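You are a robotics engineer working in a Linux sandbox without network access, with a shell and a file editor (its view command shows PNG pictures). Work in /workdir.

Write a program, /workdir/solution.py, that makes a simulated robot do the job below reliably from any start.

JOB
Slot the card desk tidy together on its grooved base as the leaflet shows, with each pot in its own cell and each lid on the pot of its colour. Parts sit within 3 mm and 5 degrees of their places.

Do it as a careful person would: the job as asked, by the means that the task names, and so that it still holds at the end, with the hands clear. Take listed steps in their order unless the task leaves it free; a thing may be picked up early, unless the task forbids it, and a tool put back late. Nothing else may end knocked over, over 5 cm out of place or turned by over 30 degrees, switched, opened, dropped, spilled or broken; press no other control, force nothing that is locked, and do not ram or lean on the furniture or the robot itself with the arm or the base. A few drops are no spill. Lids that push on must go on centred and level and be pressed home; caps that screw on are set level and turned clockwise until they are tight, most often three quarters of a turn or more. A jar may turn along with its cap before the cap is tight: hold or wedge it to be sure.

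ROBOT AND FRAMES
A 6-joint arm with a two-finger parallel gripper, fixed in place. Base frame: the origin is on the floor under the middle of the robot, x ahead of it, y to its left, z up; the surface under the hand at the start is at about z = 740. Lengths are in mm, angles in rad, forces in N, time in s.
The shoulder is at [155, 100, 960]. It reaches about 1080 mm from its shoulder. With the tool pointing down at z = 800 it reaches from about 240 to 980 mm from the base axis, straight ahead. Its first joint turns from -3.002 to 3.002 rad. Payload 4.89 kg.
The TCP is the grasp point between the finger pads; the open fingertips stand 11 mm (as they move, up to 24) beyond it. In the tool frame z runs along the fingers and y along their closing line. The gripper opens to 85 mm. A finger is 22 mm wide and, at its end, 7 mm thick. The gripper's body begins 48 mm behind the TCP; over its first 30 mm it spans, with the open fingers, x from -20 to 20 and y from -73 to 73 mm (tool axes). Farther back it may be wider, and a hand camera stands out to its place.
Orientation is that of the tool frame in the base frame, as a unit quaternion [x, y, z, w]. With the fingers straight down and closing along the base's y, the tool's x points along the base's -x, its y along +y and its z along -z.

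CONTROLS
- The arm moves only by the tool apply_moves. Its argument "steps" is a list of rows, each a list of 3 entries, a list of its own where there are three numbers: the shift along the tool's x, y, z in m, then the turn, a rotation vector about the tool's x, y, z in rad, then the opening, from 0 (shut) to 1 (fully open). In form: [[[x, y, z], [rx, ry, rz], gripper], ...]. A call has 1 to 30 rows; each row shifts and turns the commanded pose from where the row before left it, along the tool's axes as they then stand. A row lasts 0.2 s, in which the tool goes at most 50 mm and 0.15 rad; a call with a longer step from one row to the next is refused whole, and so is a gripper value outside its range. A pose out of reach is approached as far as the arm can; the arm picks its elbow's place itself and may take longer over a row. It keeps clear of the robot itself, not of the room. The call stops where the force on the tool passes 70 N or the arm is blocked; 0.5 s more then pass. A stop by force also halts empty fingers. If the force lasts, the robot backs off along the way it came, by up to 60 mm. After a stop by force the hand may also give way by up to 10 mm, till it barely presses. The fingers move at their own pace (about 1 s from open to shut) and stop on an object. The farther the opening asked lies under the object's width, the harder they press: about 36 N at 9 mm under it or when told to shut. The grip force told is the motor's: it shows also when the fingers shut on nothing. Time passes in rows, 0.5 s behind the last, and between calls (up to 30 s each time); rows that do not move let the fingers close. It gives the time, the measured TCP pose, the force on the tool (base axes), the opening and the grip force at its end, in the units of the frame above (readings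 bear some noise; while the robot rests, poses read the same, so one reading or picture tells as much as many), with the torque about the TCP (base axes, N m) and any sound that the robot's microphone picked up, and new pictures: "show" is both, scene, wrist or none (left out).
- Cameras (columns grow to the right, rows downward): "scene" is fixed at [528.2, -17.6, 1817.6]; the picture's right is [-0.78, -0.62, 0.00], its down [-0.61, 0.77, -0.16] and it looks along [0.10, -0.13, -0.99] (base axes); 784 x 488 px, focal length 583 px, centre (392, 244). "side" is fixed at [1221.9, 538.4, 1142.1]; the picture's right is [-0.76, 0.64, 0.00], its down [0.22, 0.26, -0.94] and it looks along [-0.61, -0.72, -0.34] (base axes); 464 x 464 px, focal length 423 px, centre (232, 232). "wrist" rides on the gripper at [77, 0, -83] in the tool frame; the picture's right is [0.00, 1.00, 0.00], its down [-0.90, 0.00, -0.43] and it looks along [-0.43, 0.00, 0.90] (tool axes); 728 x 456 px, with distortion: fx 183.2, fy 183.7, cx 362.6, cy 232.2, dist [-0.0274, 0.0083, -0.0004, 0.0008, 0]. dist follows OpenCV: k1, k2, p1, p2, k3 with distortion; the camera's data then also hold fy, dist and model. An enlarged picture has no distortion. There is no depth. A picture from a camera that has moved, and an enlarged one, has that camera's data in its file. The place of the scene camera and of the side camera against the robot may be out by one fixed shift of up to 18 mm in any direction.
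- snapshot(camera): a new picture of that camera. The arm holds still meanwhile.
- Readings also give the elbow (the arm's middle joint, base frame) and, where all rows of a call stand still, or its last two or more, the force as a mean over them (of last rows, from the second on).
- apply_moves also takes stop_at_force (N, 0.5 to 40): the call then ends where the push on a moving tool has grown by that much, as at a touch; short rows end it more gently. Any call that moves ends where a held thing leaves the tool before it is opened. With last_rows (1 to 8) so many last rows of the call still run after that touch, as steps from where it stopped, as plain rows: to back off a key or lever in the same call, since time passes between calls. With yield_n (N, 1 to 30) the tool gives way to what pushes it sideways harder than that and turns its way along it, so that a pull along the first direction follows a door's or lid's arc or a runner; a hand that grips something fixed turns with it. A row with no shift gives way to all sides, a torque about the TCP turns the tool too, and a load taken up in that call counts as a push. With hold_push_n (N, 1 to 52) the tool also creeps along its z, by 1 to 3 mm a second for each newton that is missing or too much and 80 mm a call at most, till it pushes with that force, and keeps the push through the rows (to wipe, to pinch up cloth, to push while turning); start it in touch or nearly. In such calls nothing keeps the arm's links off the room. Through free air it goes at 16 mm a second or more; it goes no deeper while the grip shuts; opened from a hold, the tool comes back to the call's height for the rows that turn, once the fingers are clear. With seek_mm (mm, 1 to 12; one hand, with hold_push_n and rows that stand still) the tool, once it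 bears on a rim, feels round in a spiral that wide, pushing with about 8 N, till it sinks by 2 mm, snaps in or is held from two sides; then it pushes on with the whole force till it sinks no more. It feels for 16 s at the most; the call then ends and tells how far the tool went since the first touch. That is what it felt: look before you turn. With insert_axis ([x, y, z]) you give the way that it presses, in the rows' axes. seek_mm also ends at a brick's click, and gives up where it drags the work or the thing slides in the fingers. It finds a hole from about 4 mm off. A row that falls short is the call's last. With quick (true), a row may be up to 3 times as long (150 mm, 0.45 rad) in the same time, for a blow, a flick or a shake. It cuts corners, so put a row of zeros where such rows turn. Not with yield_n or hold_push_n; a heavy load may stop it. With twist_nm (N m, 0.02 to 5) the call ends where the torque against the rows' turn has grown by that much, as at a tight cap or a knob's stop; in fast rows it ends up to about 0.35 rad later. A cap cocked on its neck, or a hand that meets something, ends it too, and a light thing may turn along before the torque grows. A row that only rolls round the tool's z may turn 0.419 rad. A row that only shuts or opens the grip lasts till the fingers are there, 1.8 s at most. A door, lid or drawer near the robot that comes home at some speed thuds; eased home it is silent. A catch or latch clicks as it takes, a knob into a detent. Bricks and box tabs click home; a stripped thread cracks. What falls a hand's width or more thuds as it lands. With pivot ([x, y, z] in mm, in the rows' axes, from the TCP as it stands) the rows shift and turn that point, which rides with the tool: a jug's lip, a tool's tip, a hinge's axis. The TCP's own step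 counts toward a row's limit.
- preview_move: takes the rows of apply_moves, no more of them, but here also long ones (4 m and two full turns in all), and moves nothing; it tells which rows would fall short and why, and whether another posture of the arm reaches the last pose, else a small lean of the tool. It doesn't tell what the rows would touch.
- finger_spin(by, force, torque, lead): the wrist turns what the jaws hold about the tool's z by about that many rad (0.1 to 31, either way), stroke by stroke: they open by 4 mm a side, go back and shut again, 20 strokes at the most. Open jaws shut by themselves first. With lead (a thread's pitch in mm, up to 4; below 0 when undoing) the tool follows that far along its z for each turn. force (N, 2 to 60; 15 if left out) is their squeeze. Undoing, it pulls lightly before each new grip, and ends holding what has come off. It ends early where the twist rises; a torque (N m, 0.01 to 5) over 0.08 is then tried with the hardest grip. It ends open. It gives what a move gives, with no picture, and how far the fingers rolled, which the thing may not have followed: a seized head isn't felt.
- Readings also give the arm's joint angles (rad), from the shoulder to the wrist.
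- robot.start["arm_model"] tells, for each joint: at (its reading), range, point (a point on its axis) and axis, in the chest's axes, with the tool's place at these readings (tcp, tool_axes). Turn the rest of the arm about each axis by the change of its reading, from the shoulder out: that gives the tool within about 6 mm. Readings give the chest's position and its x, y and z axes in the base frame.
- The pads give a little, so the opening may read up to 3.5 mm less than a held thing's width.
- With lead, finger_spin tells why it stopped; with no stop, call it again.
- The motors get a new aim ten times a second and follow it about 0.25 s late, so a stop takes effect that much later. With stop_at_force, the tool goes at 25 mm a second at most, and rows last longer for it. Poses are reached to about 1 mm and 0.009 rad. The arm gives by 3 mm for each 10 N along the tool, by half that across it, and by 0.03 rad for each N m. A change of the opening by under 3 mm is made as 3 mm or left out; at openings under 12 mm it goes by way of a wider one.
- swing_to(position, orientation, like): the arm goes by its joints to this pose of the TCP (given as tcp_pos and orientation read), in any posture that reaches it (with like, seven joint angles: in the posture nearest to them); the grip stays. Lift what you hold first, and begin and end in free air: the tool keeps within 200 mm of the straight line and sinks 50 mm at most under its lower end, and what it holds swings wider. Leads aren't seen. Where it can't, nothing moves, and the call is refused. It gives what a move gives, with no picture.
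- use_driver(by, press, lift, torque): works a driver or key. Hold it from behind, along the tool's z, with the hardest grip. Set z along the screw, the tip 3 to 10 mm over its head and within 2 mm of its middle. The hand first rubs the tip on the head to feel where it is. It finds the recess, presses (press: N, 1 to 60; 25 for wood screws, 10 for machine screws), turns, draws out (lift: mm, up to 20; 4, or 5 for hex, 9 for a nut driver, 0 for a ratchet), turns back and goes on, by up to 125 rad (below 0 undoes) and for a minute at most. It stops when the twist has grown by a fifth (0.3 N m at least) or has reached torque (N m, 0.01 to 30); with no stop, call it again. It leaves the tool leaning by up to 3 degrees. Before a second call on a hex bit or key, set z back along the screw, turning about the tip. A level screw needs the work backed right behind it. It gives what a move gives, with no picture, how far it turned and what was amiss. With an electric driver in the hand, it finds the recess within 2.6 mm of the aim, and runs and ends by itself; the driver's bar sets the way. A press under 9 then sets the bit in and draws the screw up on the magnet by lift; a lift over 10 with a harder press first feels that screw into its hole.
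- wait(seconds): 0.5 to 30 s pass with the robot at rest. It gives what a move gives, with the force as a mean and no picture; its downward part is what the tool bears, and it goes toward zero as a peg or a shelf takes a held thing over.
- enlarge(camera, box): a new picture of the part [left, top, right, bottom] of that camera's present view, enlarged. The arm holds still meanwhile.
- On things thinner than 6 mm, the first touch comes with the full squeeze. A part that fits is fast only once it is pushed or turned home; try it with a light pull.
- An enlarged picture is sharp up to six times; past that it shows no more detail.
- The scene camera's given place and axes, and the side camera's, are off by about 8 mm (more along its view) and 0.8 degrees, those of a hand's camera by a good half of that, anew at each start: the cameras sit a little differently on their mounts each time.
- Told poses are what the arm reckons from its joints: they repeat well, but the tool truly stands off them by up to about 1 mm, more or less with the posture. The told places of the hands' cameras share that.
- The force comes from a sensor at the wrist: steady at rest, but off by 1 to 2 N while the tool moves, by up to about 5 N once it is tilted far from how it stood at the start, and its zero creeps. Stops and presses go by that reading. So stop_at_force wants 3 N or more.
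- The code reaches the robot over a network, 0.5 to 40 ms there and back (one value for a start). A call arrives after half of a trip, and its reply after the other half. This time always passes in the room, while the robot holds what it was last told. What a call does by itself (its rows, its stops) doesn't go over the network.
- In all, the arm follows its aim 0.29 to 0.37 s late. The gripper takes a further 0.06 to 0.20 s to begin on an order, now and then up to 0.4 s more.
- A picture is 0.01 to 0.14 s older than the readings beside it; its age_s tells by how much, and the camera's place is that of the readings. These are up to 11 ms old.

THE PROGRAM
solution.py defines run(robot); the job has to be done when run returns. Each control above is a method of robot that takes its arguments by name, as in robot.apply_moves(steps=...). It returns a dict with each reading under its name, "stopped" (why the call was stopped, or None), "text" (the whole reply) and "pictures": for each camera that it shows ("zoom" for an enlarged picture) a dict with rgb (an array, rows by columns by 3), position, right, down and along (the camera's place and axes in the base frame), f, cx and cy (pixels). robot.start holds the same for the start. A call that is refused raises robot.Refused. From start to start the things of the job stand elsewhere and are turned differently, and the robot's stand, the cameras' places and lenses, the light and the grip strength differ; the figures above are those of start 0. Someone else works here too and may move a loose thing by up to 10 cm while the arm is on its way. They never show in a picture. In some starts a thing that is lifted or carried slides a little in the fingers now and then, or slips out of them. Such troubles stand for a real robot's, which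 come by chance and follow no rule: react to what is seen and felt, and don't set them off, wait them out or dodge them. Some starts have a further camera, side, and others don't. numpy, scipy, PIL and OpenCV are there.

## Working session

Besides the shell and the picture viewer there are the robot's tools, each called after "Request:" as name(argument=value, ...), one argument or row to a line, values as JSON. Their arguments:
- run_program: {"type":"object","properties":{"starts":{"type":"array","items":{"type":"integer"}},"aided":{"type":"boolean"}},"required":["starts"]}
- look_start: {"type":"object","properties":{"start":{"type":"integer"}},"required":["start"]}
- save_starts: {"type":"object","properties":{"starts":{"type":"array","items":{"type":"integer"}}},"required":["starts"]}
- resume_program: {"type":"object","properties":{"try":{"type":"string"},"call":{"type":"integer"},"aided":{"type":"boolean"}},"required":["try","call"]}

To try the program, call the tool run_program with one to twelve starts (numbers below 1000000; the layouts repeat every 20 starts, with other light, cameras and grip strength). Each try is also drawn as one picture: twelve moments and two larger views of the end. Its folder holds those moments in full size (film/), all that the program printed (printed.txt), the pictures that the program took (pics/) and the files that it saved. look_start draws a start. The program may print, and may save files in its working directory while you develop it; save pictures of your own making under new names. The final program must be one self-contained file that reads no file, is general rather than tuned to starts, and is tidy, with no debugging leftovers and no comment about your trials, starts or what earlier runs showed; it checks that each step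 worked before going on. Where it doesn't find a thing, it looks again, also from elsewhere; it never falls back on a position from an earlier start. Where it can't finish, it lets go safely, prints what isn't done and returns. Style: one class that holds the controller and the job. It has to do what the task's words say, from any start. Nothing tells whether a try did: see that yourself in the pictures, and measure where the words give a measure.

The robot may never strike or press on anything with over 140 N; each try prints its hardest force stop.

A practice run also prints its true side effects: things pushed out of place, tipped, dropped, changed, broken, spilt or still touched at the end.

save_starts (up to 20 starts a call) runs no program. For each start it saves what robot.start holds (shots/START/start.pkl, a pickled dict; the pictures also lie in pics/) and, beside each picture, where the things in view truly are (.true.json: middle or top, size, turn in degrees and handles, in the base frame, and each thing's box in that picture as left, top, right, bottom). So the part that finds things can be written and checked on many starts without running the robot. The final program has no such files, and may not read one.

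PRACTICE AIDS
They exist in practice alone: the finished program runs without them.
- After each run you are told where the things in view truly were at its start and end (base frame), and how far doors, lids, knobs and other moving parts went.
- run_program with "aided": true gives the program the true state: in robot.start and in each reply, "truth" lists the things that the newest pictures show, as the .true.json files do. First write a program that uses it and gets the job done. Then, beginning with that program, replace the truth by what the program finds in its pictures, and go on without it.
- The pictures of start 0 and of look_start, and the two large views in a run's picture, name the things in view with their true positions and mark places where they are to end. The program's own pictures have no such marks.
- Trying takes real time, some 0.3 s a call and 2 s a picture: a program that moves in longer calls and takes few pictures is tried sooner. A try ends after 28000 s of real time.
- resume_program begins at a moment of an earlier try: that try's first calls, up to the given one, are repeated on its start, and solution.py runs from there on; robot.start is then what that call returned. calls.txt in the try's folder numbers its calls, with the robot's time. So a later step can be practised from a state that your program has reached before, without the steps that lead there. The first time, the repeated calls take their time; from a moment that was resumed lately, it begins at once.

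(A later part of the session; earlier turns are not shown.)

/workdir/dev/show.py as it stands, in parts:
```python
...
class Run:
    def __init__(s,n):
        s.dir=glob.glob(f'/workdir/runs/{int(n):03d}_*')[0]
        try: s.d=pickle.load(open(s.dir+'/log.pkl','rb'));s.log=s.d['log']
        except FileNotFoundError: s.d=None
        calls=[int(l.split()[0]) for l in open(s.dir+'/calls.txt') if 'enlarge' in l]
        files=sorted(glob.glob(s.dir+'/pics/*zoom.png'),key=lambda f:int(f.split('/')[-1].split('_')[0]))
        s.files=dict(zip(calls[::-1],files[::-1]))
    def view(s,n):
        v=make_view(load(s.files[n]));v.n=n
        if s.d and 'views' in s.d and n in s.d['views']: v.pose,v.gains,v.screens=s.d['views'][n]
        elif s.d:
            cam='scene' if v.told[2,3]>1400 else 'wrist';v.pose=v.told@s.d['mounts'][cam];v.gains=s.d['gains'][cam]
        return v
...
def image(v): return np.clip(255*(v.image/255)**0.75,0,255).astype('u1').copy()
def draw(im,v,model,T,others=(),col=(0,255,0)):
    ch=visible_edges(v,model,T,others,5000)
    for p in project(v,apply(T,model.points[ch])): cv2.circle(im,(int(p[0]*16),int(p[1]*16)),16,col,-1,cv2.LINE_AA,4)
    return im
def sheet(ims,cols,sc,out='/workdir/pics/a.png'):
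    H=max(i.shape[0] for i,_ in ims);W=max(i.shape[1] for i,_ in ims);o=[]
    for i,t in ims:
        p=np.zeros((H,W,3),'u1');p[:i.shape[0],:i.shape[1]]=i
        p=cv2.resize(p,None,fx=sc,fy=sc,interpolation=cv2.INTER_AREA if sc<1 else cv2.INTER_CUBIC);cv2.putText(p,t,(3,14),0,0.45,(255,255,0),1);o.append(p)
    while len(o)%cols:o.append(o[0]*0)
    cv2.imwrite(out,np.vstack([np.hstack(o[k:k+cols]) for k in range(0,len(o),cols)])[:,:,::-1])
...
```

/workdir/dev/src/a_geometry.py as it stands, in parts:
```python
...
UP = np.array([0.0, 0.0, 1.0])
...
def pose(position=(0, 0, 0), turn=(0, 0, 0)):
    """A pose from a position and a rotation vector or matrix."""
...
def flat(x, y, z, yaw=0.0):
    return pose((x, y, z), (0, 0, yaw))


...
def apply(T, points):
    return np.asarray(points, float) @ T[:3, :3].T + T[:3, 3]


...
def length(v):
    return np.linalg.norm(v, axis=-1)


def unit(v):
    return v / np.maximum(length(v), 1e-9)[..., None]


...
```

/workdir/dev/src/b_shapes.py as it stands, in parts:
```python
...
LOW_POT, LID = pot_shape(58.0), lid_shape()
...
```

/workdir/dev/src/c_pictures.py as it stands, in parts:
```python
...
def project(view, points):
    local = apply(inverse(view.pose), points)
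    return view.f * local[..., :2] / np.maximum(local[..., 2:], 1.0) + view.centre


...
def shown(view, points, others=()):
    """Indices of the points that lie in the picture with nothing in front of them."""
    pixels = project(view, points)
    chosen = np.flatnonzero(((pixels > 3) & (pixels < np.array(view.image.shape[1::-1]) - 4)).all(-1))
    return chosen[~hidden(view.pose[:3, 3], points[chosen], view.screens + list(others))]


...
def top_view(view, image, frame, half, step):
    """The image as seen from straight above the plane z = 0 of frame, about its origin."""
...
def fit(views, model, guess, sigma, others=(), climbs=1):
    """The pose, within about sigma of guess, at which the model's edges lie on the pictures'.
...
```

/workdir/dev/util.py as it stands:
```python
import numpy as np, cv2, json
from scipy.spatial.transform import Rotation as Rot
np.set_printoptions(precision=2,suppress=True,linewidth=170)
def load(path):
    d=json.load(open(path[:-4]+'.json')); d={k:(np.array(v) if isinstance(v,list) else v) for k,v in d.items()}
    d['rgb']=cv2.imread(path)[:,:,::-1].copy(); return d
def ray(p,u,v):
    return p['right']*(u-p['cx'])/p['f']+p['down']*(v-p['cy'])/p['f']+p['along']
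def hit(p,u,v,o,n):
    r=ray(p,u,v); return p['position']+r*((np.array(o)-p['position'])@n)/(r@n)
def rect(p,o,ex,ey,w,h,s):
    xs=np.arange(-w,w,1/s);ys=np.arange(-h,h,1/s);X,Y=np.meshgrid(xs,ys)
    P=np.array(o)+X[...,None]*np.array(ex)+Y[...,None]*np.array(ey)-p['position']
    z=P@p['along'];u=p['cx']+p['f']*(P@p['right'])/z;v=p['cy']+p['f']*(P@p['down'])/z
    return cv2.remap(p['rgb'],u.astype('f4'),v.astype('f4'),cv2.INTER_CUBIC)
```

Request:
run_program(
  starts=[2,3,4],
)

```text
start 2: the program ran to its end; ended at 877 s after 464 calls; force stops 0; side effects: none; picture: runs/011_start2/film.png
truly, at the start (base frame, mm): grooved base middle [746.0, -8.0, 749.0], turned -135.0 degrees; long card wall middle [949.0, 130.0, 775.0], turned -137.0 degrees; long card wall middle [973.0, 105.0, 775.0], turned -137.0 degrees; long card wall middle [996.0, 80.0, 775.0], turned -137.0 degrees; short card wall middle [857.0, 230.0, 770.0], turned -137.0 degrees; short card wall middle [880.0, 205.0, 770.0], turned -137.0 degrees; short card wall middle [903.0, 180.0, 770.0], turned -137.0 degrees; short card wall middle [926.0, 155.0, 770.0], turned -137.0 degrees; teal card pot middle [302.0, -232.0, 786.0], turned -41.0 degrees; orange card pot middle [806.0, -146.0, 779.0], turned 114.0 degrees; blue card pot middle [579.0, -190.0, 778.0], turned -136.0 degrees; blue card lid middle [708.0, 150.0, 753.0], turned -92.0 degrees; red card pot middle [409.0, -79.0, 769.0], turned 164.0 degrees; red card lid middle [626.0, -332.0, 758.0], turned -94.0 degrees; yellow card pot middle [578.0, 54.0, 769.0], turned -3.0 degrees; yellow card lid middle [692.0, -199.0, 762.0], turned -2.0 degrees
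truly, at the end (base frame, mm): grooved base middle [745.0, -10.0, 749.0], turned -135.0 degrees; long card wall middle [781.0, -46.0, 774.0], turned -135.0 degrees; long card wall middle [746.0, -10.0, 774.0], turned 45.0 degrees; long card wall middle [710.0, 26.0, 774.0], turned 45.0 degrees; short card wall middle [799.0, 43.0, 779.0], turned 135.0 degrees; short card wall middle [763.0, 7.0, 779.0], turned 135.0 degrees; short card wall middle [728.0, -28.0, 779.0], turned -45.0 degrees; short card wall middle [692.0, -63.0, 779.0], turned -45.0 degrees; teal card pot middle [798.0, 7.0, 804.0], turned -45.0 degrees; orange card pot middle [763.0, -28.0, 797.0], turned 135.0 degrees; blue card pot middle [727.0, -63.0, 787.0], turned 45.0 degrees; blue card lid middle [708.0, 150.0, 753.0], turned -92.0 degrees; red card pot middle [764.0, 43.0, 787.0], turned 45.0 degrees; red card lid middle [763.0, 43.0, 823.0], turned 135.0 degrees; yellow card pot middle [727.0, 8.0, 787.0], turned 135.0 degrees; yellow card lid middle [728.0, 8.0, 823.0], turned 45.0 degrees
 0.2   0.07 -0.05] F [0.3, -0.3, 0.5] gap 15.5 
[443 t799 c24]      in goal [ 0.43 -0.34 10.72  0.2   0.07 -0.05] F [0.3, -0.7, 0.3] gap 15.5 
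[444 t800 c24]      in goal [-0.34  0.3  10.52  0.2   0.07 -0.05] F [-0.2, -0.1, 0.2] gap 15.5 
[445 t802 c24]     {'stop_at_force': 8.0} in goal [ 0.76  0.65  2.43  0.31  0.12 -0.05] F [0.3, 0.5, 1.2] gap 15.5 stopped in row 5: the force on the tool 
[446 t819 c24]     {'hold_push_n': 8, 'seek_mm': 3} in goal [-0.03  2.57  2.03 -0.12  0.56 -0.31] F [-5.0, 0.4, 7.2] gap 15.5 
[447 t820 c24]     {'stop_at_force': 8.0} in goal [0.83 1.92 2.13 0.21 0.33 0.52] F [-0.9, -1.0, 0.6] gap 15.5 stopped in row 2: the force on the tool 
[448 t837 c24]     {'hold_push_n': 8, 'seek_mm': 4} in goal [-2.86  1.27  2.43 -0.01  0.24  1.14] F [-2.5, -3.5, 8.9] gap 15.5 
[449 t838 c24]     {'stop_at_force': 8.0} in goal [-3.13  1.58  2.53  0.25  0.22  1.03] F [0.3, -1.0, 1.5] gap 15.5 stopped in row 2: the force on the tool 
red lid: it did not go home
      fit#148 check_hold pic [453] sup 0.64/84 [ 3.24  0.3  -1.12 -0.01 -7.12  1.42]
      fit#149 socket pic [453] sup 1.00/12 [-1.57 -0.    0.08  0.   -0.    0.12]
[454 t844 c24]      in goal [-0.27 -0.6   9.87  0.06  0.3  -0.16] F [-0.5, 0.1, -0.4] gap 15.5 
[455 t845 c24]      in goal [ 0.09  0.32  9.97  0.06  0.3  -0.16] F [-0.6, 0.4, -0.3] gap 15.5 
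[456 t846 c24]     {'stop_at_force': 8.0} in goal [ 0.09  0.36  5.66  0.01  0.4  -0.16] F [-0.3, 0.8, 1.1] gap 15.5 stopped in row 5: the force on the tool 
[457 t863 c24]     {'hold_push_n': 8, 'seek_mm': 3} in goal [ 2.09  1.23  4.85  0.17  0.71 -0.73] F [-1.0, 3.1, 6.4] gap 15.5 
[458 t865 c24]     {'stop_at_force': 8.0} in goal [ 2.37  1.18  4.76  0.18  0.6  -0.26] F [0.3, 1.4, 0.6] gap 15.5 stopped in row 3: the force on the tool 
[459 t871 c24]     {'hold_push_n': 8, 'seek_mm': 4} in goal [ 5.86 -1.22 -0.3   0.08 -0.57 -0.41] F [0.1, 0.3, 0.6] gap 15.5 stopped in row 2: it sank and bears agai
[460 t872 c24]     {'stop_at_force': 8.0} in goal [ 5.88 -0.88 -0.41  0.29 -0.48 -0.4 ] F [-1.0, 0.1, 5.9] gap 15.5 
      fit#150 inspect pic [464] sup 0.48/175 [ 0.16 -2.82 -0.   -0.    0.   -0.05]
      fit#151 measure pic [464] sup 0.78/74 [ 5.61 -0.98  0.35 -0.31  1.7  -0.15]
[464 t877 c24] INSPECT red lid False [-0.67  5.98  0.42 -1.7  -0.31 -0.03]
red lid: it sits 6.0 mm and 1.7 degrees off its place
gave up on the red lid
Not in place: red lid, blue lid
[464 t877 c24] END real 937 base [ 741.45   -6.11  757.84    0.      0.   -135.21]

start 3: the program ran to its end; ended at 299 s after 190 calls; force stops 0; side effects: none; picture: runs/011_start3/film.png
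truly, at the start (base frame, mm): grooved base middle [643.0, -117.0, 749.0], turned -138.0 degrees; long card wall middle [841.0, 20.0, 775.0], turned -138.0 degrees; long card wall middle [863.0, -5.0, 775.0], turned -138.0 degrees; long card wall middle [886.0, -31.0, 775.0], turned -138.0 degrees; short card wall middle [750.0, 121.0, 770.0], turned -138.0 degrees; short card wall middle [773.0, 96.0, 770.0], turned -138.0 degrees; short card wall middle [795.0, 71.0, 770.0], turned -138.0 degrees; short card wall middle [818.0, 45.0, 770.0], turned -138.0 degrees; teal card pot middle [373.0, -325.0, 795.0], turned -19.0 degrees; orange card pot middle [708.0, -276.0, 779.0], turned -50.0 degrees; blue card pot middle [469.0, -299.0, 778.0], turned -134.0 degrees; blue card lid middle [480.0, -193.0, 762.0], turned 88.0 degrees; red card pot middle [346.0, -470.0, 775.0], turned 154.0 degrees; red card lid middle [576.0, 11.0, 753.0], turned 141.0 degrees; yellow card pot middle [588.0, -531.0, 769.0], turned -88.0 degrees; yellow card lid middle [342.0, -218.0, 754.0], turned -88.0 degrees
truly, at the end (base frame, mm): grooved base middle [643.0, -117.0, 749.0], turned -139.0 degrees; long card wall middle [677.0, -155.0, 774.0], turned -139.0 degrees; long card wall middle [644.0, -117.0, 774.0], turned 41.0 degrees; long card wall middle [611.0, -79.0, 774.0], turned -139.0 degrees; short card wall middle [700.0, -67.0, 779.0], turned 131.0 degrees; short card wall middle [662.0, -101.0, 779.0], turned 131.0 degrees; short card wall middle [625.0, -134.0, 779.0], turned 131.0 degrees; short card wall middle [816.0, 43.0, 770.0], turned -138.0 degrees; teal card pot middle [373.0, -325.0, 795.0], turned -19.0 degrees; orange card pot middle [708.0, -276.0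, 779.0], turned -50.0 degrees; blue card pot middle [469.0, -299.0, 778.0], turned -134.0 degrees; blue card lid middle [480.0, -193.0, 762.0], turned 88.0 degrees; red card pot middle [346.0, -470.0, 775.0], turned 154.0 degrees; red card lid middle [576.0, 11.0, 753.0], turned 141.0 degrees; yellow card pot middle [588.0, -531.0, 769.0], turned -88.0 degrees; yellow card lid middle [342.0, -218.0, 754.0], turned -88.0 degrees
[ 0.21 -0.    0.4   0.23  0.11 -0.12]
      fit#63 check_hold pic [141] sup 0.82/66 [ 0.02  0.   -1.47 -0.05 -0.5   0.06]
      fit#64 check_hold pic [141] sup 0.82/67 [-0.   -0.03 -0.   -0.08  0.    0.08]
      fit#65 socket pic [141] sup 0.88/488 [ 0.43  0.6   0.19 -0.01 -0.07 -0.05]
[142 t227 c16]      in goal [ 0.36  0.04 46.07 -0.09  0.1  -0.22] F [-0.2, 0.2, 0.1] gap 2.7 
[143 t231 c16]     {'stop_at_force': 12.0} in goal [ 0.36 -0.09  0.42 -0.04 -0.01 -0.22] F [-1.4, 0.0, 6.2] gap 2.7 
      fit#66 inspect pic [147] sup 0.92/324 [ 0.08 -0.11 -0.    0.   -0.    0.01]
      fit#67 measure pic [147] sup 1.00/92 [-0.28 -0.06  0.23 -0.3   0.11 -0.23]
[147 t236 c16] INSPECT short wall 2 True [ 0.75  0.62  0.43  0.29 -0.18 -0.29]
[147 t236 c17] short wall 3 at [795.49  70.34 770.  ] grip [25.  0. 41.] z [ 0. -0. -1.] x [1. 0. 0.]
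      fit#68 measure pic [150] sup 1.00/103 [ 0.07  0.06  0.45  0.06 -0.1  -0.07]
      fit#69 check_hold pic [158] sup 0.79/77 [ 1.16 -0.33 -1.76 -0.03  1.87  0.21]
      fit#70 check_hold pic [158] sup 0.70/70 [-0.02 -0.42 -0.01 -0.09  0.    0.17]
      fit#71 socket pic [158] sup 0.88/427 [ 0.65  0.66  0.31  0.08  0.13 -0.04]
[159 t259 c17]      in goal [ 0.75  0.26 45.84  0.25  0.15 -0.44] F [-0.7, -0.1, 0.2] gap 2.7 
[160 t260 c17]      in goal [-0.28 -0.3  45.64  0.25  0.15 -0.44] F [-0.5, -0.4, -0.8] gap 2.7 
[161 t264 c17]     {'stop_at_force': 12.0} in goal [-0.06  0.28  0.24  0.25  0.15 -0.44] F [-0.6, 0.1, 0.6] gap 2.7 stopped in row 17: the force on the tool
      fit#72 inspect pic [165] sup 0.93/282 [-0.13  0.18 -0.01  0.    0.   -0.06]
      fit#73 measure pic [165] sup 0.99/92 [-0.26  0.06  0.23 -0.14  0.17 -0.31]
[165 t268 c17] INSPECT short wall 3 True [ 0.75  0.39  0.54  0.22 -0.04 -0.29]
[165 t268 c18] short wall 4 at [818.05  44.91 770.  ] grip [25.  0. 41.] z [ 0. -0. -1.] x [1. 0. 0.]
      fit#74 measure pic [168] sup 0.97/104 [-0.22  0.01  0.35  0.11  0.11 -0.13]
[173 t283 c18]     stopped stopped in row 5: the held thing left the tool; the commanded pose is now the measured one [799.5  28.3 898.1] F [-0.4, 0.9, -0.8] gap 0.0
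short wall 4: it slipped out of the fingers
short wall 4: it is not in sight
short wall 4: it is not in sight
short wall 4: it is not in sight
gave up on the short wall 4
Not in place: short wall 4, blue pot, orange pot, teal pot, green pot, yellow pot, red pot, green lid, yellow lid, red lid, blue lid
[190 t299 c19] END real 310 base [ 642.71 -117.14  757.95    0.     -0.   -138.8 ]

start 4: the program ran to its end; ended at 651 s after 397 calls; force stops 0; side effects: none; picture: runs/011_start4/film.png
truly, at the start (base frame, mm): grooved base middle [455.0, 483.0, 749.0], turned -101.0 degrees; long card wall middle [527.0, 722.0, 775.0], turned -90.0 degrees; long card wall middle [561.0, 722.0, 775.0], turned -90.0 degrees; long card wall middle [595.0, 722.0, 775.0], turned -90.0 degrees; short card wall middle [391.0, 722.0, 770.0], turned -90.0 degrees; short card wall middle [425.0, 722.0, 770.0], turned -90.0 degrees; short card wall middle [459.0, 722.0, 770.0], turned -90.0 degrees; short card wall middle [493.0, 722.0, 770.0], turned -90.0 degrees; teal card pot middle [391.0, -36.0, 786.0], turned 36.0 degrees; orange card pot middle [644.0, 334.0, 783.0], turned 74.0 degrees; blue card pot middle [493.0, 220.0, 778.0], turned -89.0 degrees; blue card lid middle [459.0, 322.0, 762.0], turned -110.0 degrees; red card pot middle [501.0, -74.0, 769.0], turned -135.0 degrees; red card lid middle [566.0, 299.0, 762.0], turned -6.0 degrees; yellow card pot middle [300.0, 408.0, 769.0], turned 120.0 degrees; yellow card lid middle [507.0, 119.0, 762.0], turned 70.0 degrees
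truly, at the end (base frame, mm): grooved base middle [453.0, 484.0, 749.0], turned -101.0 degrees; long card wall middle [502.0, 476.0, 774.0], turned -101.0 degrees; long card wall middle [453.0, 485.0, 774.0], turned -101.0 degrees; long card wall middle [404.0, 494.0, 774.0], turned -101.0 degrees; short card wall middle [467.0, 559.0, 779.0], turned 169.0 degrees; short card wall middle [458.0, 510.0, 779.0], turned -11.0 degrees; short card wall middle [449.0, 460.0, 779.0], turned 170.0 degrees; short card wall middle [440.0, 411.0, 779.0], turned 170.0 degrees; teal card pot middle [488.0, 529.0, 804.0], turned 79.0 degrees; orange card pot middle [478.0, 480.0, 797.0], turned 79.0 degrees; blue card pot middle [469.0, 431.0, 787.0], turned 79.0 degrees; blue card lid middle [459.0, 322.0, 762.0], turned -110.0 degrees; red card pot middle [438.0, 538.0, 787.0], turned -100.0 degrees; red card lid middle [566.0, 299.0, 762.0], turned -6.0 degrees; yellow card pot middle [429.0, 489.0, 787.0], turned -100.0 degrees; yellow card lid middle [507.0, 119.0, 762.0], turned 70.0 degrees

[360 t601 c22] INSPECT green lid False [-1.    0.11  4.25  5.85  0.52  0.22]
green lid: it sits 4.4 mm and 5.9 degrees off its place
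[360 t601 c22] green lid at [419.2  440.56 826.46] grip [ 0.   0.  35.5] z [ 0. -0. -1.] x [1. 0. 0.]
      fit#132 measure pic [362] sup 0.69/111 [ 0.56  0.91 -2.93  4.45 -0.14 -0.1 ]
      fit#133 check_hold pic [370] sup 0.85/85 [ 0.98 -0.33  0.57  0.07 -0.94 -0.25]
      fit#134 socket pic [370] sup 0.94/71 [-0.64  0.68 -0.01  0.01  0.    0.06]
[371 t620 c22]      in goal [ 0.2  -0.33  9.95 -0.07 -0.11  0.  ] F [-0.6, 0.1, 0.2] gap 15.5 
[372 t621 c22]      in goal [ 0.3  -0.31 10.05 -0.07 -0.11  0.  ] F [-0.5, 0.0, 0.3] gap 15.5 
[373 t622 c22]      in goal [ 0.3  -0.31  9.95 -0.07 -0.11  0.  ] F [-0.4, 0.0, 0.3] gap 15.5 
[374 t623 c22]     {'stop_at_force': 8.0} in goal [-0.42 -0.31  0.85 -0.19 -0.12  0.11] F [-1.6, -1.5, 7.3] gap 15.5 
      fit#135 inspect pic [378] sup 1.00/206 [-0.04 -0.29 -0.    0.    0.   -0.02]
      fit#136 measure pic [378] sup 0.86/97 [-0.65 -0.64  4.76 -0.96  4.02  0.29]
[378 t628 c22] INSPECT green lid False [-1.02  0.76  4.72  4.02  0.96  0.37]
green lid: it sits 4.9 mm and 4.2 degrees off its place
[378 t628 c22] green lid at [419.56 440.57 826.93] grip [ 0.   0.  35.5] z [ 0. -0. -1.] x [1. 0. 0.]
      fit#137 measure pic [380] sup 0.78/111 [-0.06  0.6  -2.32  0.57 -1.55 -0.3 ]
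      fit#138 check_hold pic [388] sup 0.81/85 [-1.49 -0.44  3.45  0.06  0.51 -0.09]
      fit#139 socket pic [388] sup 0.89/73 [-0.87  1.14  0.02  0.01  0.02 -0.09]
[389 t641 c22]      in goal [-0.41  0.25  9.96  0.14  0.14 -0.1 ] F [-0.4, -0.2, 0.1] gap 15.5 
[390 t642 c22]      in goal [-0.51  0.23 10.06  0.14  0.14 -0.21] F [-0.2, -0.2, 0.0] gap 15.5 
[391 t644 c22]      in goal [ 0.66 -0.06 10.05  0.14  0.14 -0.21] F [-0.2, -0.4, 0.0] gap 15.5 
[392 t645 c22]      in goal [-0.3  -0.34  9.65  0.14  0.14 -0.21] F [-0.3, -0.4, -0.1] gap 15.5 
[393 t646 c22]     {'stop_at_force': 8.0} in goal [-0.36 -0.39 -0.94 -0.11  0.35 -0.1 ] F [0.0, 1.2, 3.4] gap 15.5 
      fit#140 inspect pic [397] sup 1.00/193 [ 0.09  0.29 -0.    0.    0.   -0.06]
      fit#141 measure pic [397] sup 0.95/114 [ 0.13 -0.25  5.79 -0.57  6.07  0.1 ]
[397 t651 c22] INSPECT green lid False [-1.06 -0.55  5.74  6.07  0.59  0.07]
green lid: it sits 5.9 mm and 6.1 degrees off its place
gave up on the green lid
Not in place: green lid, yellow lid, red lid, blue lid
[397 t651 c22] END real 586 base [ 452.55  484.2   757.7    -0.      0.01 -100.53]
```

```bash
cd /workdir; sed -i "s|s.dir=glob.glob(f'/workdir/runs/{int(n):03d}_\*')\[0\]|n,_,k=str(n).partition('_');s.dir=glob.glob(f'/workdir/runs/{int(n):03d}_start{k or \"*\"}')[0]|" dev/show.py; grep -n "green lid at" runs/011_start4/printed.txt | head -2; awk '/green lid at/{c++} c==1' runs/011_start4/printed.txt | cut -c1-170| head -20; python3 dev/show.py 11_4 3 0.72 132 133 134 136 138 141
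```

```text
205:[318 t531 c21] green lid at [313.26 160.2  752.85] grip [ 0.   0.  35.5] z [ 0. -0. -1.] x [1. 0. 0.]
221:[342 t570 c21] green lid at [420.21 440.19 822.9 ] grip [-0.   0.  35.5] z [ 0. -0. -1.] x [0. 1. 0.]
[318 t531 c21] green lid at [313.26 160.2  752.85] grip [ 0.   0.  35.5] z [ 0. -0. -1.] x [1. 0. 0.]
      fit#122 measure pic [321] sup 0.71/111 [ 0.33  0.01  0.22  0.99 -1.88  0.09]
      fit#123 check_hold pic [330] sup 0.81/86 [ 0.7  -0.49 -1.06  0.03  0.16  0.04]
      fit#124 socket pic [330] sup 0.99/68 [-0.94  1.62  0.15  0.    0.    0.09]
[331 t558 c21]      in goal [-0.95  0.26 10.73  0.1   0.38 -0.2 ] F [-0.3, -0.1, 0.5] gap 15.5 
[332 t559 c21]      in goal [ 0.39 -0.41 10.93  0.1   0.38 -0.2 ] F [-0.5, -0.1, 0.1] gap 15.5 
[333 t560 c21]      in goal [ 0.01  0.54 10.73  0.1   0.38 -0.2 ] F [-0.4, -0.1, 0.3] gap 15.5 
[334 t561 c21]      in goal [ 0.63 -0.06 10.63  0.1   0.38 -0.2 ] F [-0.5, 0.0, 0.4] gap 15.5 
[335 t562 c21]      in goal [ 0.61  0.04 10.63  0.1   0.38 -0.2 ] F [-0.4, 0.0, 0.3] gap 15.5 
[336 t563 c21]      in goal [-1.07  0.34 10.43  0.1   0.38 -0.2 ] F [-0.4, -0.1, 0.3] gap 15.5 
[337 t564 c21]      in goal [ 0.43 -0.1  10.73  0.1   0.38 -0.2 ] F [-0.5, -0.1, -0.2] gap 15.5 
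[338 t566 c21]     {'stop_at_force': 8.0} in goal [ 0.62  0.12  1.44  0.47  0.07 -0.2 ] F [-0.5, -0.1, 0.9] gap 15.5 stopped in row 5: the force on the tool 
      fit#125 inspect pic [342] sup 0.86/103 [-0.58 -3.59  0.   -0.   -0.   -0.16]
      fit#126 measure pic [342] sup 0.83/114 [-0.26 -0.28  0.54 -0.73 -0.33  0.08]
[342 t570 c21] INSPECT green lid False [-0.17  5.02  0.7   0.33 -0.73  0.33]
green lid: it sits 5.1 mm and 0.9 degrees off its place
```

View /workdir/pics/a.png

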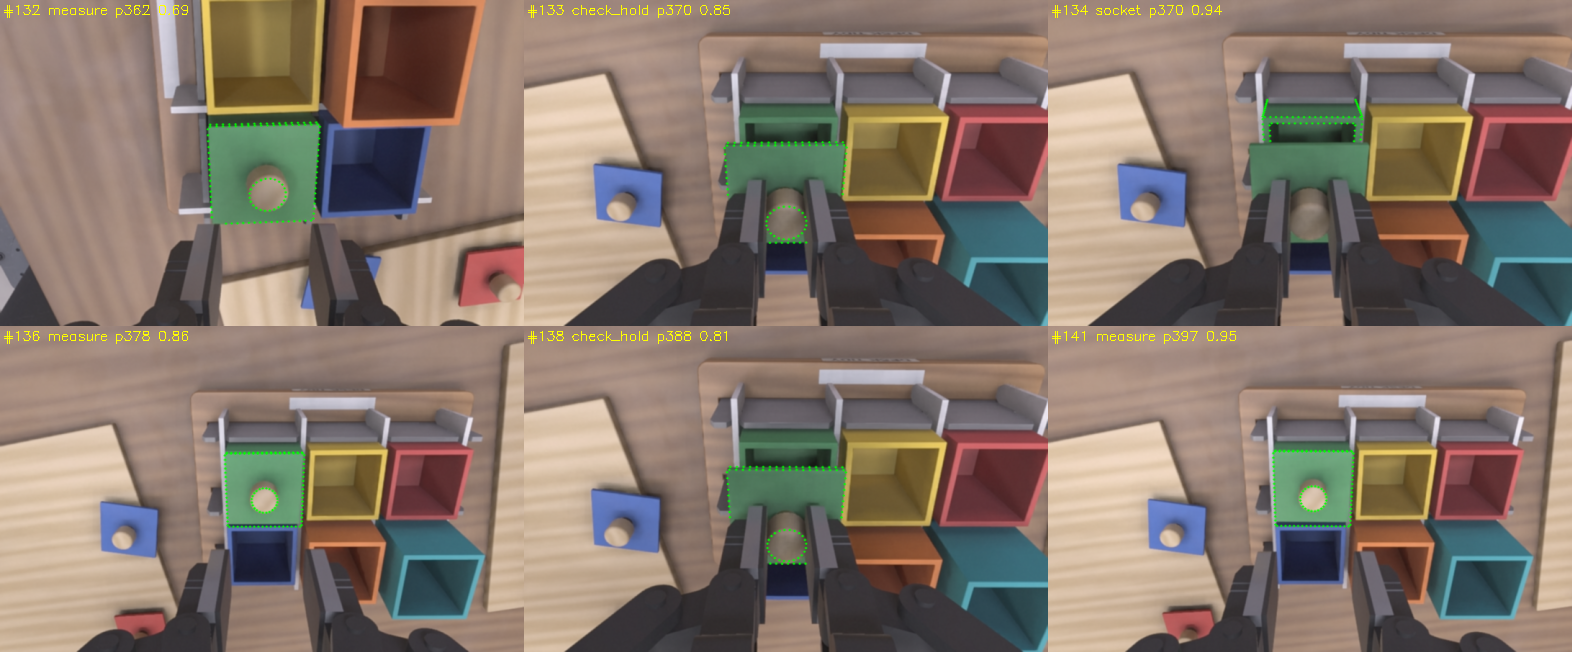

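```bash
cd /workdir; cat > /tmp/t.py <<'E'
import sys;sys.path[:0]=['/workdir/dev']
from show import *
np.set_printoptions(precision=2,suppress=True,linewidth=170)
R=Run('11_4');ims=[]
L=[(flat(459,322,749,np.radians(-110)),'b'),(flat(566,299,749,np.radians(-6)),'r'),(flat(507,119,749,np.radians(70)),'y')]
c=[]
for n in R.files:
    v=R.view(n)
    if v.pose[2,3]>1400: continue
    for T,nm in L:
        m=apply(T,(0,0,14));
        if len(shown(v,apply(T,LID.hull)))<16: continue
        d=m-v.pose[:3,3];c.append((np.degrees(np.arccos(-d[2]/length(d))),v.f/length(d),n,nm,T))
c.sort(key=lambda x:x[0])
pick=[max([x for x in c if lo<=x[0]<lo+9],key=lambda x:x[1],default=None) for lo in range(12,75,8)]
for x in filter(None,pick):
    a,_,n,nm,T=x;v=R.view(n);T=fit([v],LID.model,T,(2,2,.05,.001,.001,.03)).pose;m=apply(T,(0,0,12))
    z=unit(m-v.pose[:3,3]);r=unit(np.cross(z,UP));F=pose(m,np.column_stack([r,np.cross(z,r),z]))
    w=Record(pose=pose(v.pose[:3,3],F[:3,:3]),f=length(m-v.pose[:3,3])*7,centre=np.array([240,240.]),image=np.zeros((481,481,3)),screens=[])
    im=np.clip(top_view(v,image(v),F,240,1/7),0,255).astype('u1');draw(im,w,LID.model,T)
    for h in (8.5,14,20,26): cv2.circle(im,tuple(project(w,apply(T,(0,0,h))).round().astype(int)),2,(255,0,255),-1)
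    ims.append((im,f'{a:.0f} deg p{n}'))
sheet(ims,4,0.9)
E
python3 /tmp/t.py
```

```text
(no output)
```

View /workdir/pics/a.png

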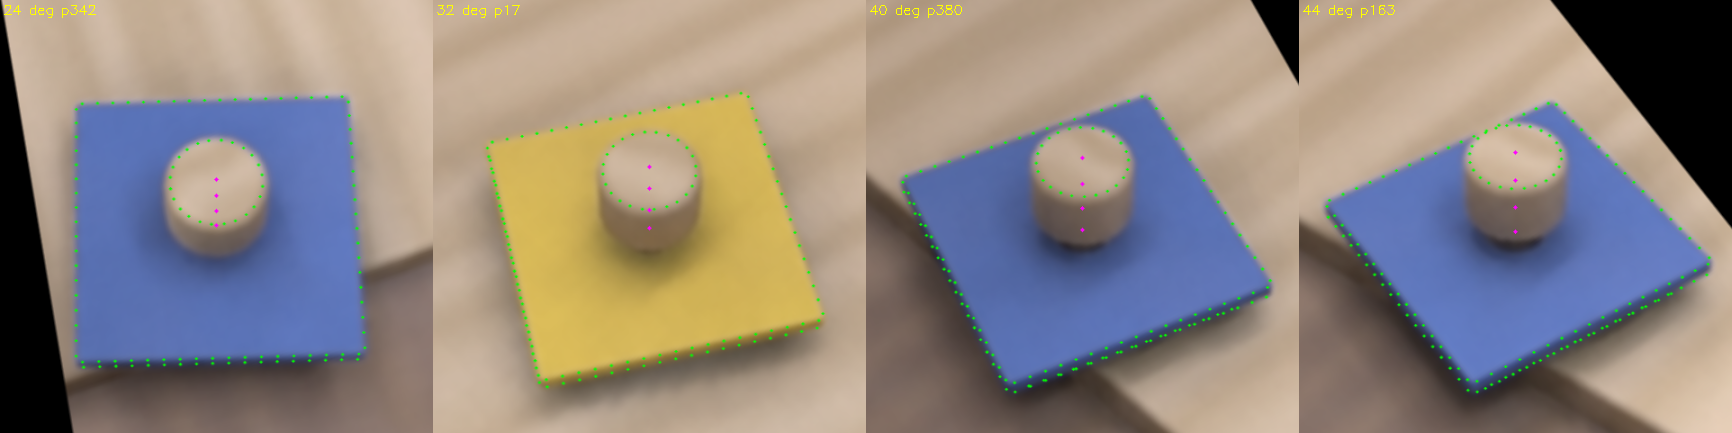

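```bash
cd /workdir; for s in 2 3 4; do echo == $s; grep -E "^[a-z]" runs/011_start$s/printed.txt | cut -c1-120; grep -c seek_mm runs/011_start$s/printed.txt; done; grep -E "INSPECT|seek" runs/011_start2/printed.txt | cut -c1-130 | head -32;  grep -E "recognise" runs/011_start[24]/printed.txt | cut -d: -f2 | awk '$7>0.2' | cut -c1-110
```

```text
== 2
teal pot: it sits 4.0 mm and 0.6 degrees off its place
red pot: it sits 4.1 mm and 0.3 degrees off its place
red lid: it sits 6.1 mm and 1.6 degrees off its place
red lid: it sits 5.5 mm and 7.5 degrees off its place
red lid: it did not go home
red lid: it sits 6.0 mm and 1.7 degrees off its place
gave up on the red lid
9
== 3
short wall 4: it slipped out of the fingers
short wall 4: it is not in sight
short wall 4: it is not in sight
short wall 4: it is not in sight
gave up on the short wall 4
0
== 4
green lid: it sits 5.1 mm and 0.9 degrees off its place
green lid: it sits 4.4 mm and 5.9 degrees off its place
green lid: it sits 4.9 mm and 4.2 degrees off its place
green lid: it sits 5.9 mm and 6.1 degrees off its place
gave up on the green lid
1
[65 t98 c11] INSPECT back long wall True [-0.55 -0.17 -0.3   0.77  0.02 -0.07]
[87 t134 c13] INSPECT middle long wall True [ 0.22 -0.07  0.44 -0.49 -0.03 -0.12]
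[114 t181 c14] INSPECT front long wall True [ 0.62  0.46  0.06 -0.69 -0.09  0.05]
[135 t219 c15] INSPECT short wall 1 True [ 0.41 -0.47 -0.03 -0.21  0.01  0.35]
[152 t248 c16] INSPECT short wall 2 True [ 0.46 -0.4   0.2   0.06 -0.07 -0.16]
[169 t279 c17] INSPECT short wall 3 True [ 0.11 -0.12  0.39 -0.14  0.14  0.2 ]
[186 t310 c18] INSPECT short wall 4 True [ 0.14  0.49  0.53 -0.27  0.01 -0.27]
[205 t364 c19]     {'hold_push_n': 8, 'seek_mm': 3} in goal [-2.11  2.35 -0.1  -0.55  0.32 -0.36] F [-3.0, 3.6, 7.8] gap 3.1 
[210 t369 c19] INSPECT blue pot True [-1.47  1.13  0.71 -0.26 -0.02  0.17]
[228 t401 c19] INSPECT orange pot True [-0.65  1.16  0.21  0.01 -0.55  0.13]
[249 t436 c20] INSPECT teal pot False [-3.77  1.29  0.29  0.42  0.32  0.17]
[266 t464 c20] INSPECT teal pot True [ 0.08  1.19  0.29  0.07 -0.53  0.1 ]
[283 t492 c21] INSPECT green pot True [-0.9   1.07  0.3  -0.4   0.15 -0.25]
[301 t540 c21]     {'hold_push_n': 8, 'seek_mm': 3} in goal [ 0.15  0.04 17.36 -0.4   0.19  0.85] F [-2.5, -1.0, 8.9] gap 3.1 
[303 t550 c21]     {'hold_push_n': 8, 'seek_mm': 4} in goal [ 0.31  4.18  0.24  0.35 -0.11  1.25] F [0.7, 0.9, -0.2] gap 2.8 stopp
[308 t555 c21] INSPECT yellow pot True [ 1.52 -0.07  0.9  -0.75  0.41  0.83]
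[326 t606 c21]     {'hold_push_n': 8, 'seek_mm': 3} in goal [-0.24  1.61  0.4  -0.26  0.45 -2.01] F [-4.6, -1.0, 6.9] gap 3.1 
[331 t612 c22] INSPECT red pot False [-1.89  3.62  0.4   0.14 -0.19  0.09]
[349 t641 c22] INSPECT red pot True [-0.8  -0.86  1.14 -0.2  -0.7  -0.68]
[368 t671 c22] INSPECT green lid True [-0.18 -0.97  1.46  0.73 -0.42 -0.89]
[387 t700 c23] INSPECT yellow lid True [-1.06 -0.46  1.45  1.08 -0.09 -1.2 ]
[407 t731 c23] INSPECT red lid False [-0.89  6.01  0.66 -1.51 -0.31 -0.29]
[425 t778 c23]     {'hold_push_n': 8, 'seek_mm': 3} in goal [ 0.68  2.6   1.19  0.02  0.28 -0.48] F [-4.0, 0.3, 6.6] gap 15.5 
[430 t783 c24] INSPECT red lid False [-2.51  1.03  4.77 -7.36 -1.13 -0.65]
[446 t819 c24]     {'hold_push_n': 8, 'seek_mm': 3} in goal [-0.03  2.57  2.03 -0.12  0.56 -0.31] F [-5.0, 0.4, 7.2] gap 15.5 
[448 t837 c24]     {'hold_push_n': 8, 'seek_mm': 4} in goal [-2.86  1.27  2.43 -0.01  0.24  1.14] F [-2.5, -3.5, 8.9] gap 15.5 
[457 t863 c24]     {'hold_push_n': 8, 'seek_mm': 3} in goal [ 2.09  1.23  4.85  0.17  0.71 -0.73] F [-1.0, 3.1, 6.4] gap 15.5 
[459 t871 c24]     {'hold_push_n': 8, 'seek_mm': 4} in goal [ 5.86 -1.22 -0.3   0.08 -0.57 -0.41] F [0.1, 0.3, 0.6] gap 15.5 stopp
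[464 t877 c24] INSPECT red lid False [-0.67  5.98  0.42 -1.7  -0.31 -0.03]
      recognise pic 18 yellow lid merit 0.77 at [ 696.18 -200.39  755.91] tilt 3
      recognise pic 18 green pot merit 1.12 at [ 515.56 -254.1   777.11] tilt 0
      recognise pic 18 blue pot merit 1.18 at [ 579.26 -189.5   777.24] tilt 0
      recognise pic 21 orange pot merit 1.26 at [ 806.63 -145.46  779.16] tilt 0
      recognise pic 21 yellow lid merit 0.93 at [ 692.25 -200.37  759.76] tilt 2
      recognise pic 26 teal pot merit 1.26 at [ 302.6  -231.94  785.8 ] tilt 0
      recognise pic 29 yellow pot merit 1.27 at [577.71  55.02 769.43] tilt 0
      recognise pic 32 red lid merit 0.90 at [ 626.74 -331.05  759.65] tilt 13
      recognise pic 34 red pot merit 1.28 at [409.23 -78.44 768.65] tilt 0
      recognise pic 37 green lid merit 0.86 at [ 480.51 -486.4   753.46] tilt 2
      recognise pic 41 blue lid merit 0.91 at [708.46 150.13 753.83] tilt 1
      recognise pic 17 red lid merit 0.82 at [570.09 301.49 756.65] tilt 2
      recognise pic 17 yellow lid merit 0.99 at [507.43 118.44 760.59] tilt 1
      recognise pic 17 green pot merit 1.11 at [417.8  221.21 777.78] tilt 0
      recognise pic 17 blue pot merit 1.22 at [555.57 194.7  777.2 ] tilt 0
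      recognise pic 17 blue lid merit 0.74 at [458.23 321.51 761.81] tilt 1
      recognise pic 27 red pot merit 0.50 at [497.92 -73.53 772.91] tilt 104
      recognise pic 27 red lid merit 0.30 at [496.28 -70.74 755.57] tilt 30
      recognise pic 27 teal pot merit 1.24 at [390.54 -36.18 785.66] tilt 0
      recognise pic 30 yellow pot merit 1.25 at [299.89 407.47 769.18] tilt 0
      recognise pic 33 red pot merit 1.24 at [500.68 -73.81 768.71] tilt 0
      recognise pic 36 green pot merit 0.90 at [416.85 222.25 778.91] tilt 1
      recognise pic 36 green lid merit 0.83 at [313.26 160.2  752.85] tilt 2
      recognise pic 211 red lid merit 0.88 at [563.64 297.14 758.31] tilt 1
      recognise pic 211 orange pot merit 1.26 at [643.72 333.84 782.34] tilt 12
```

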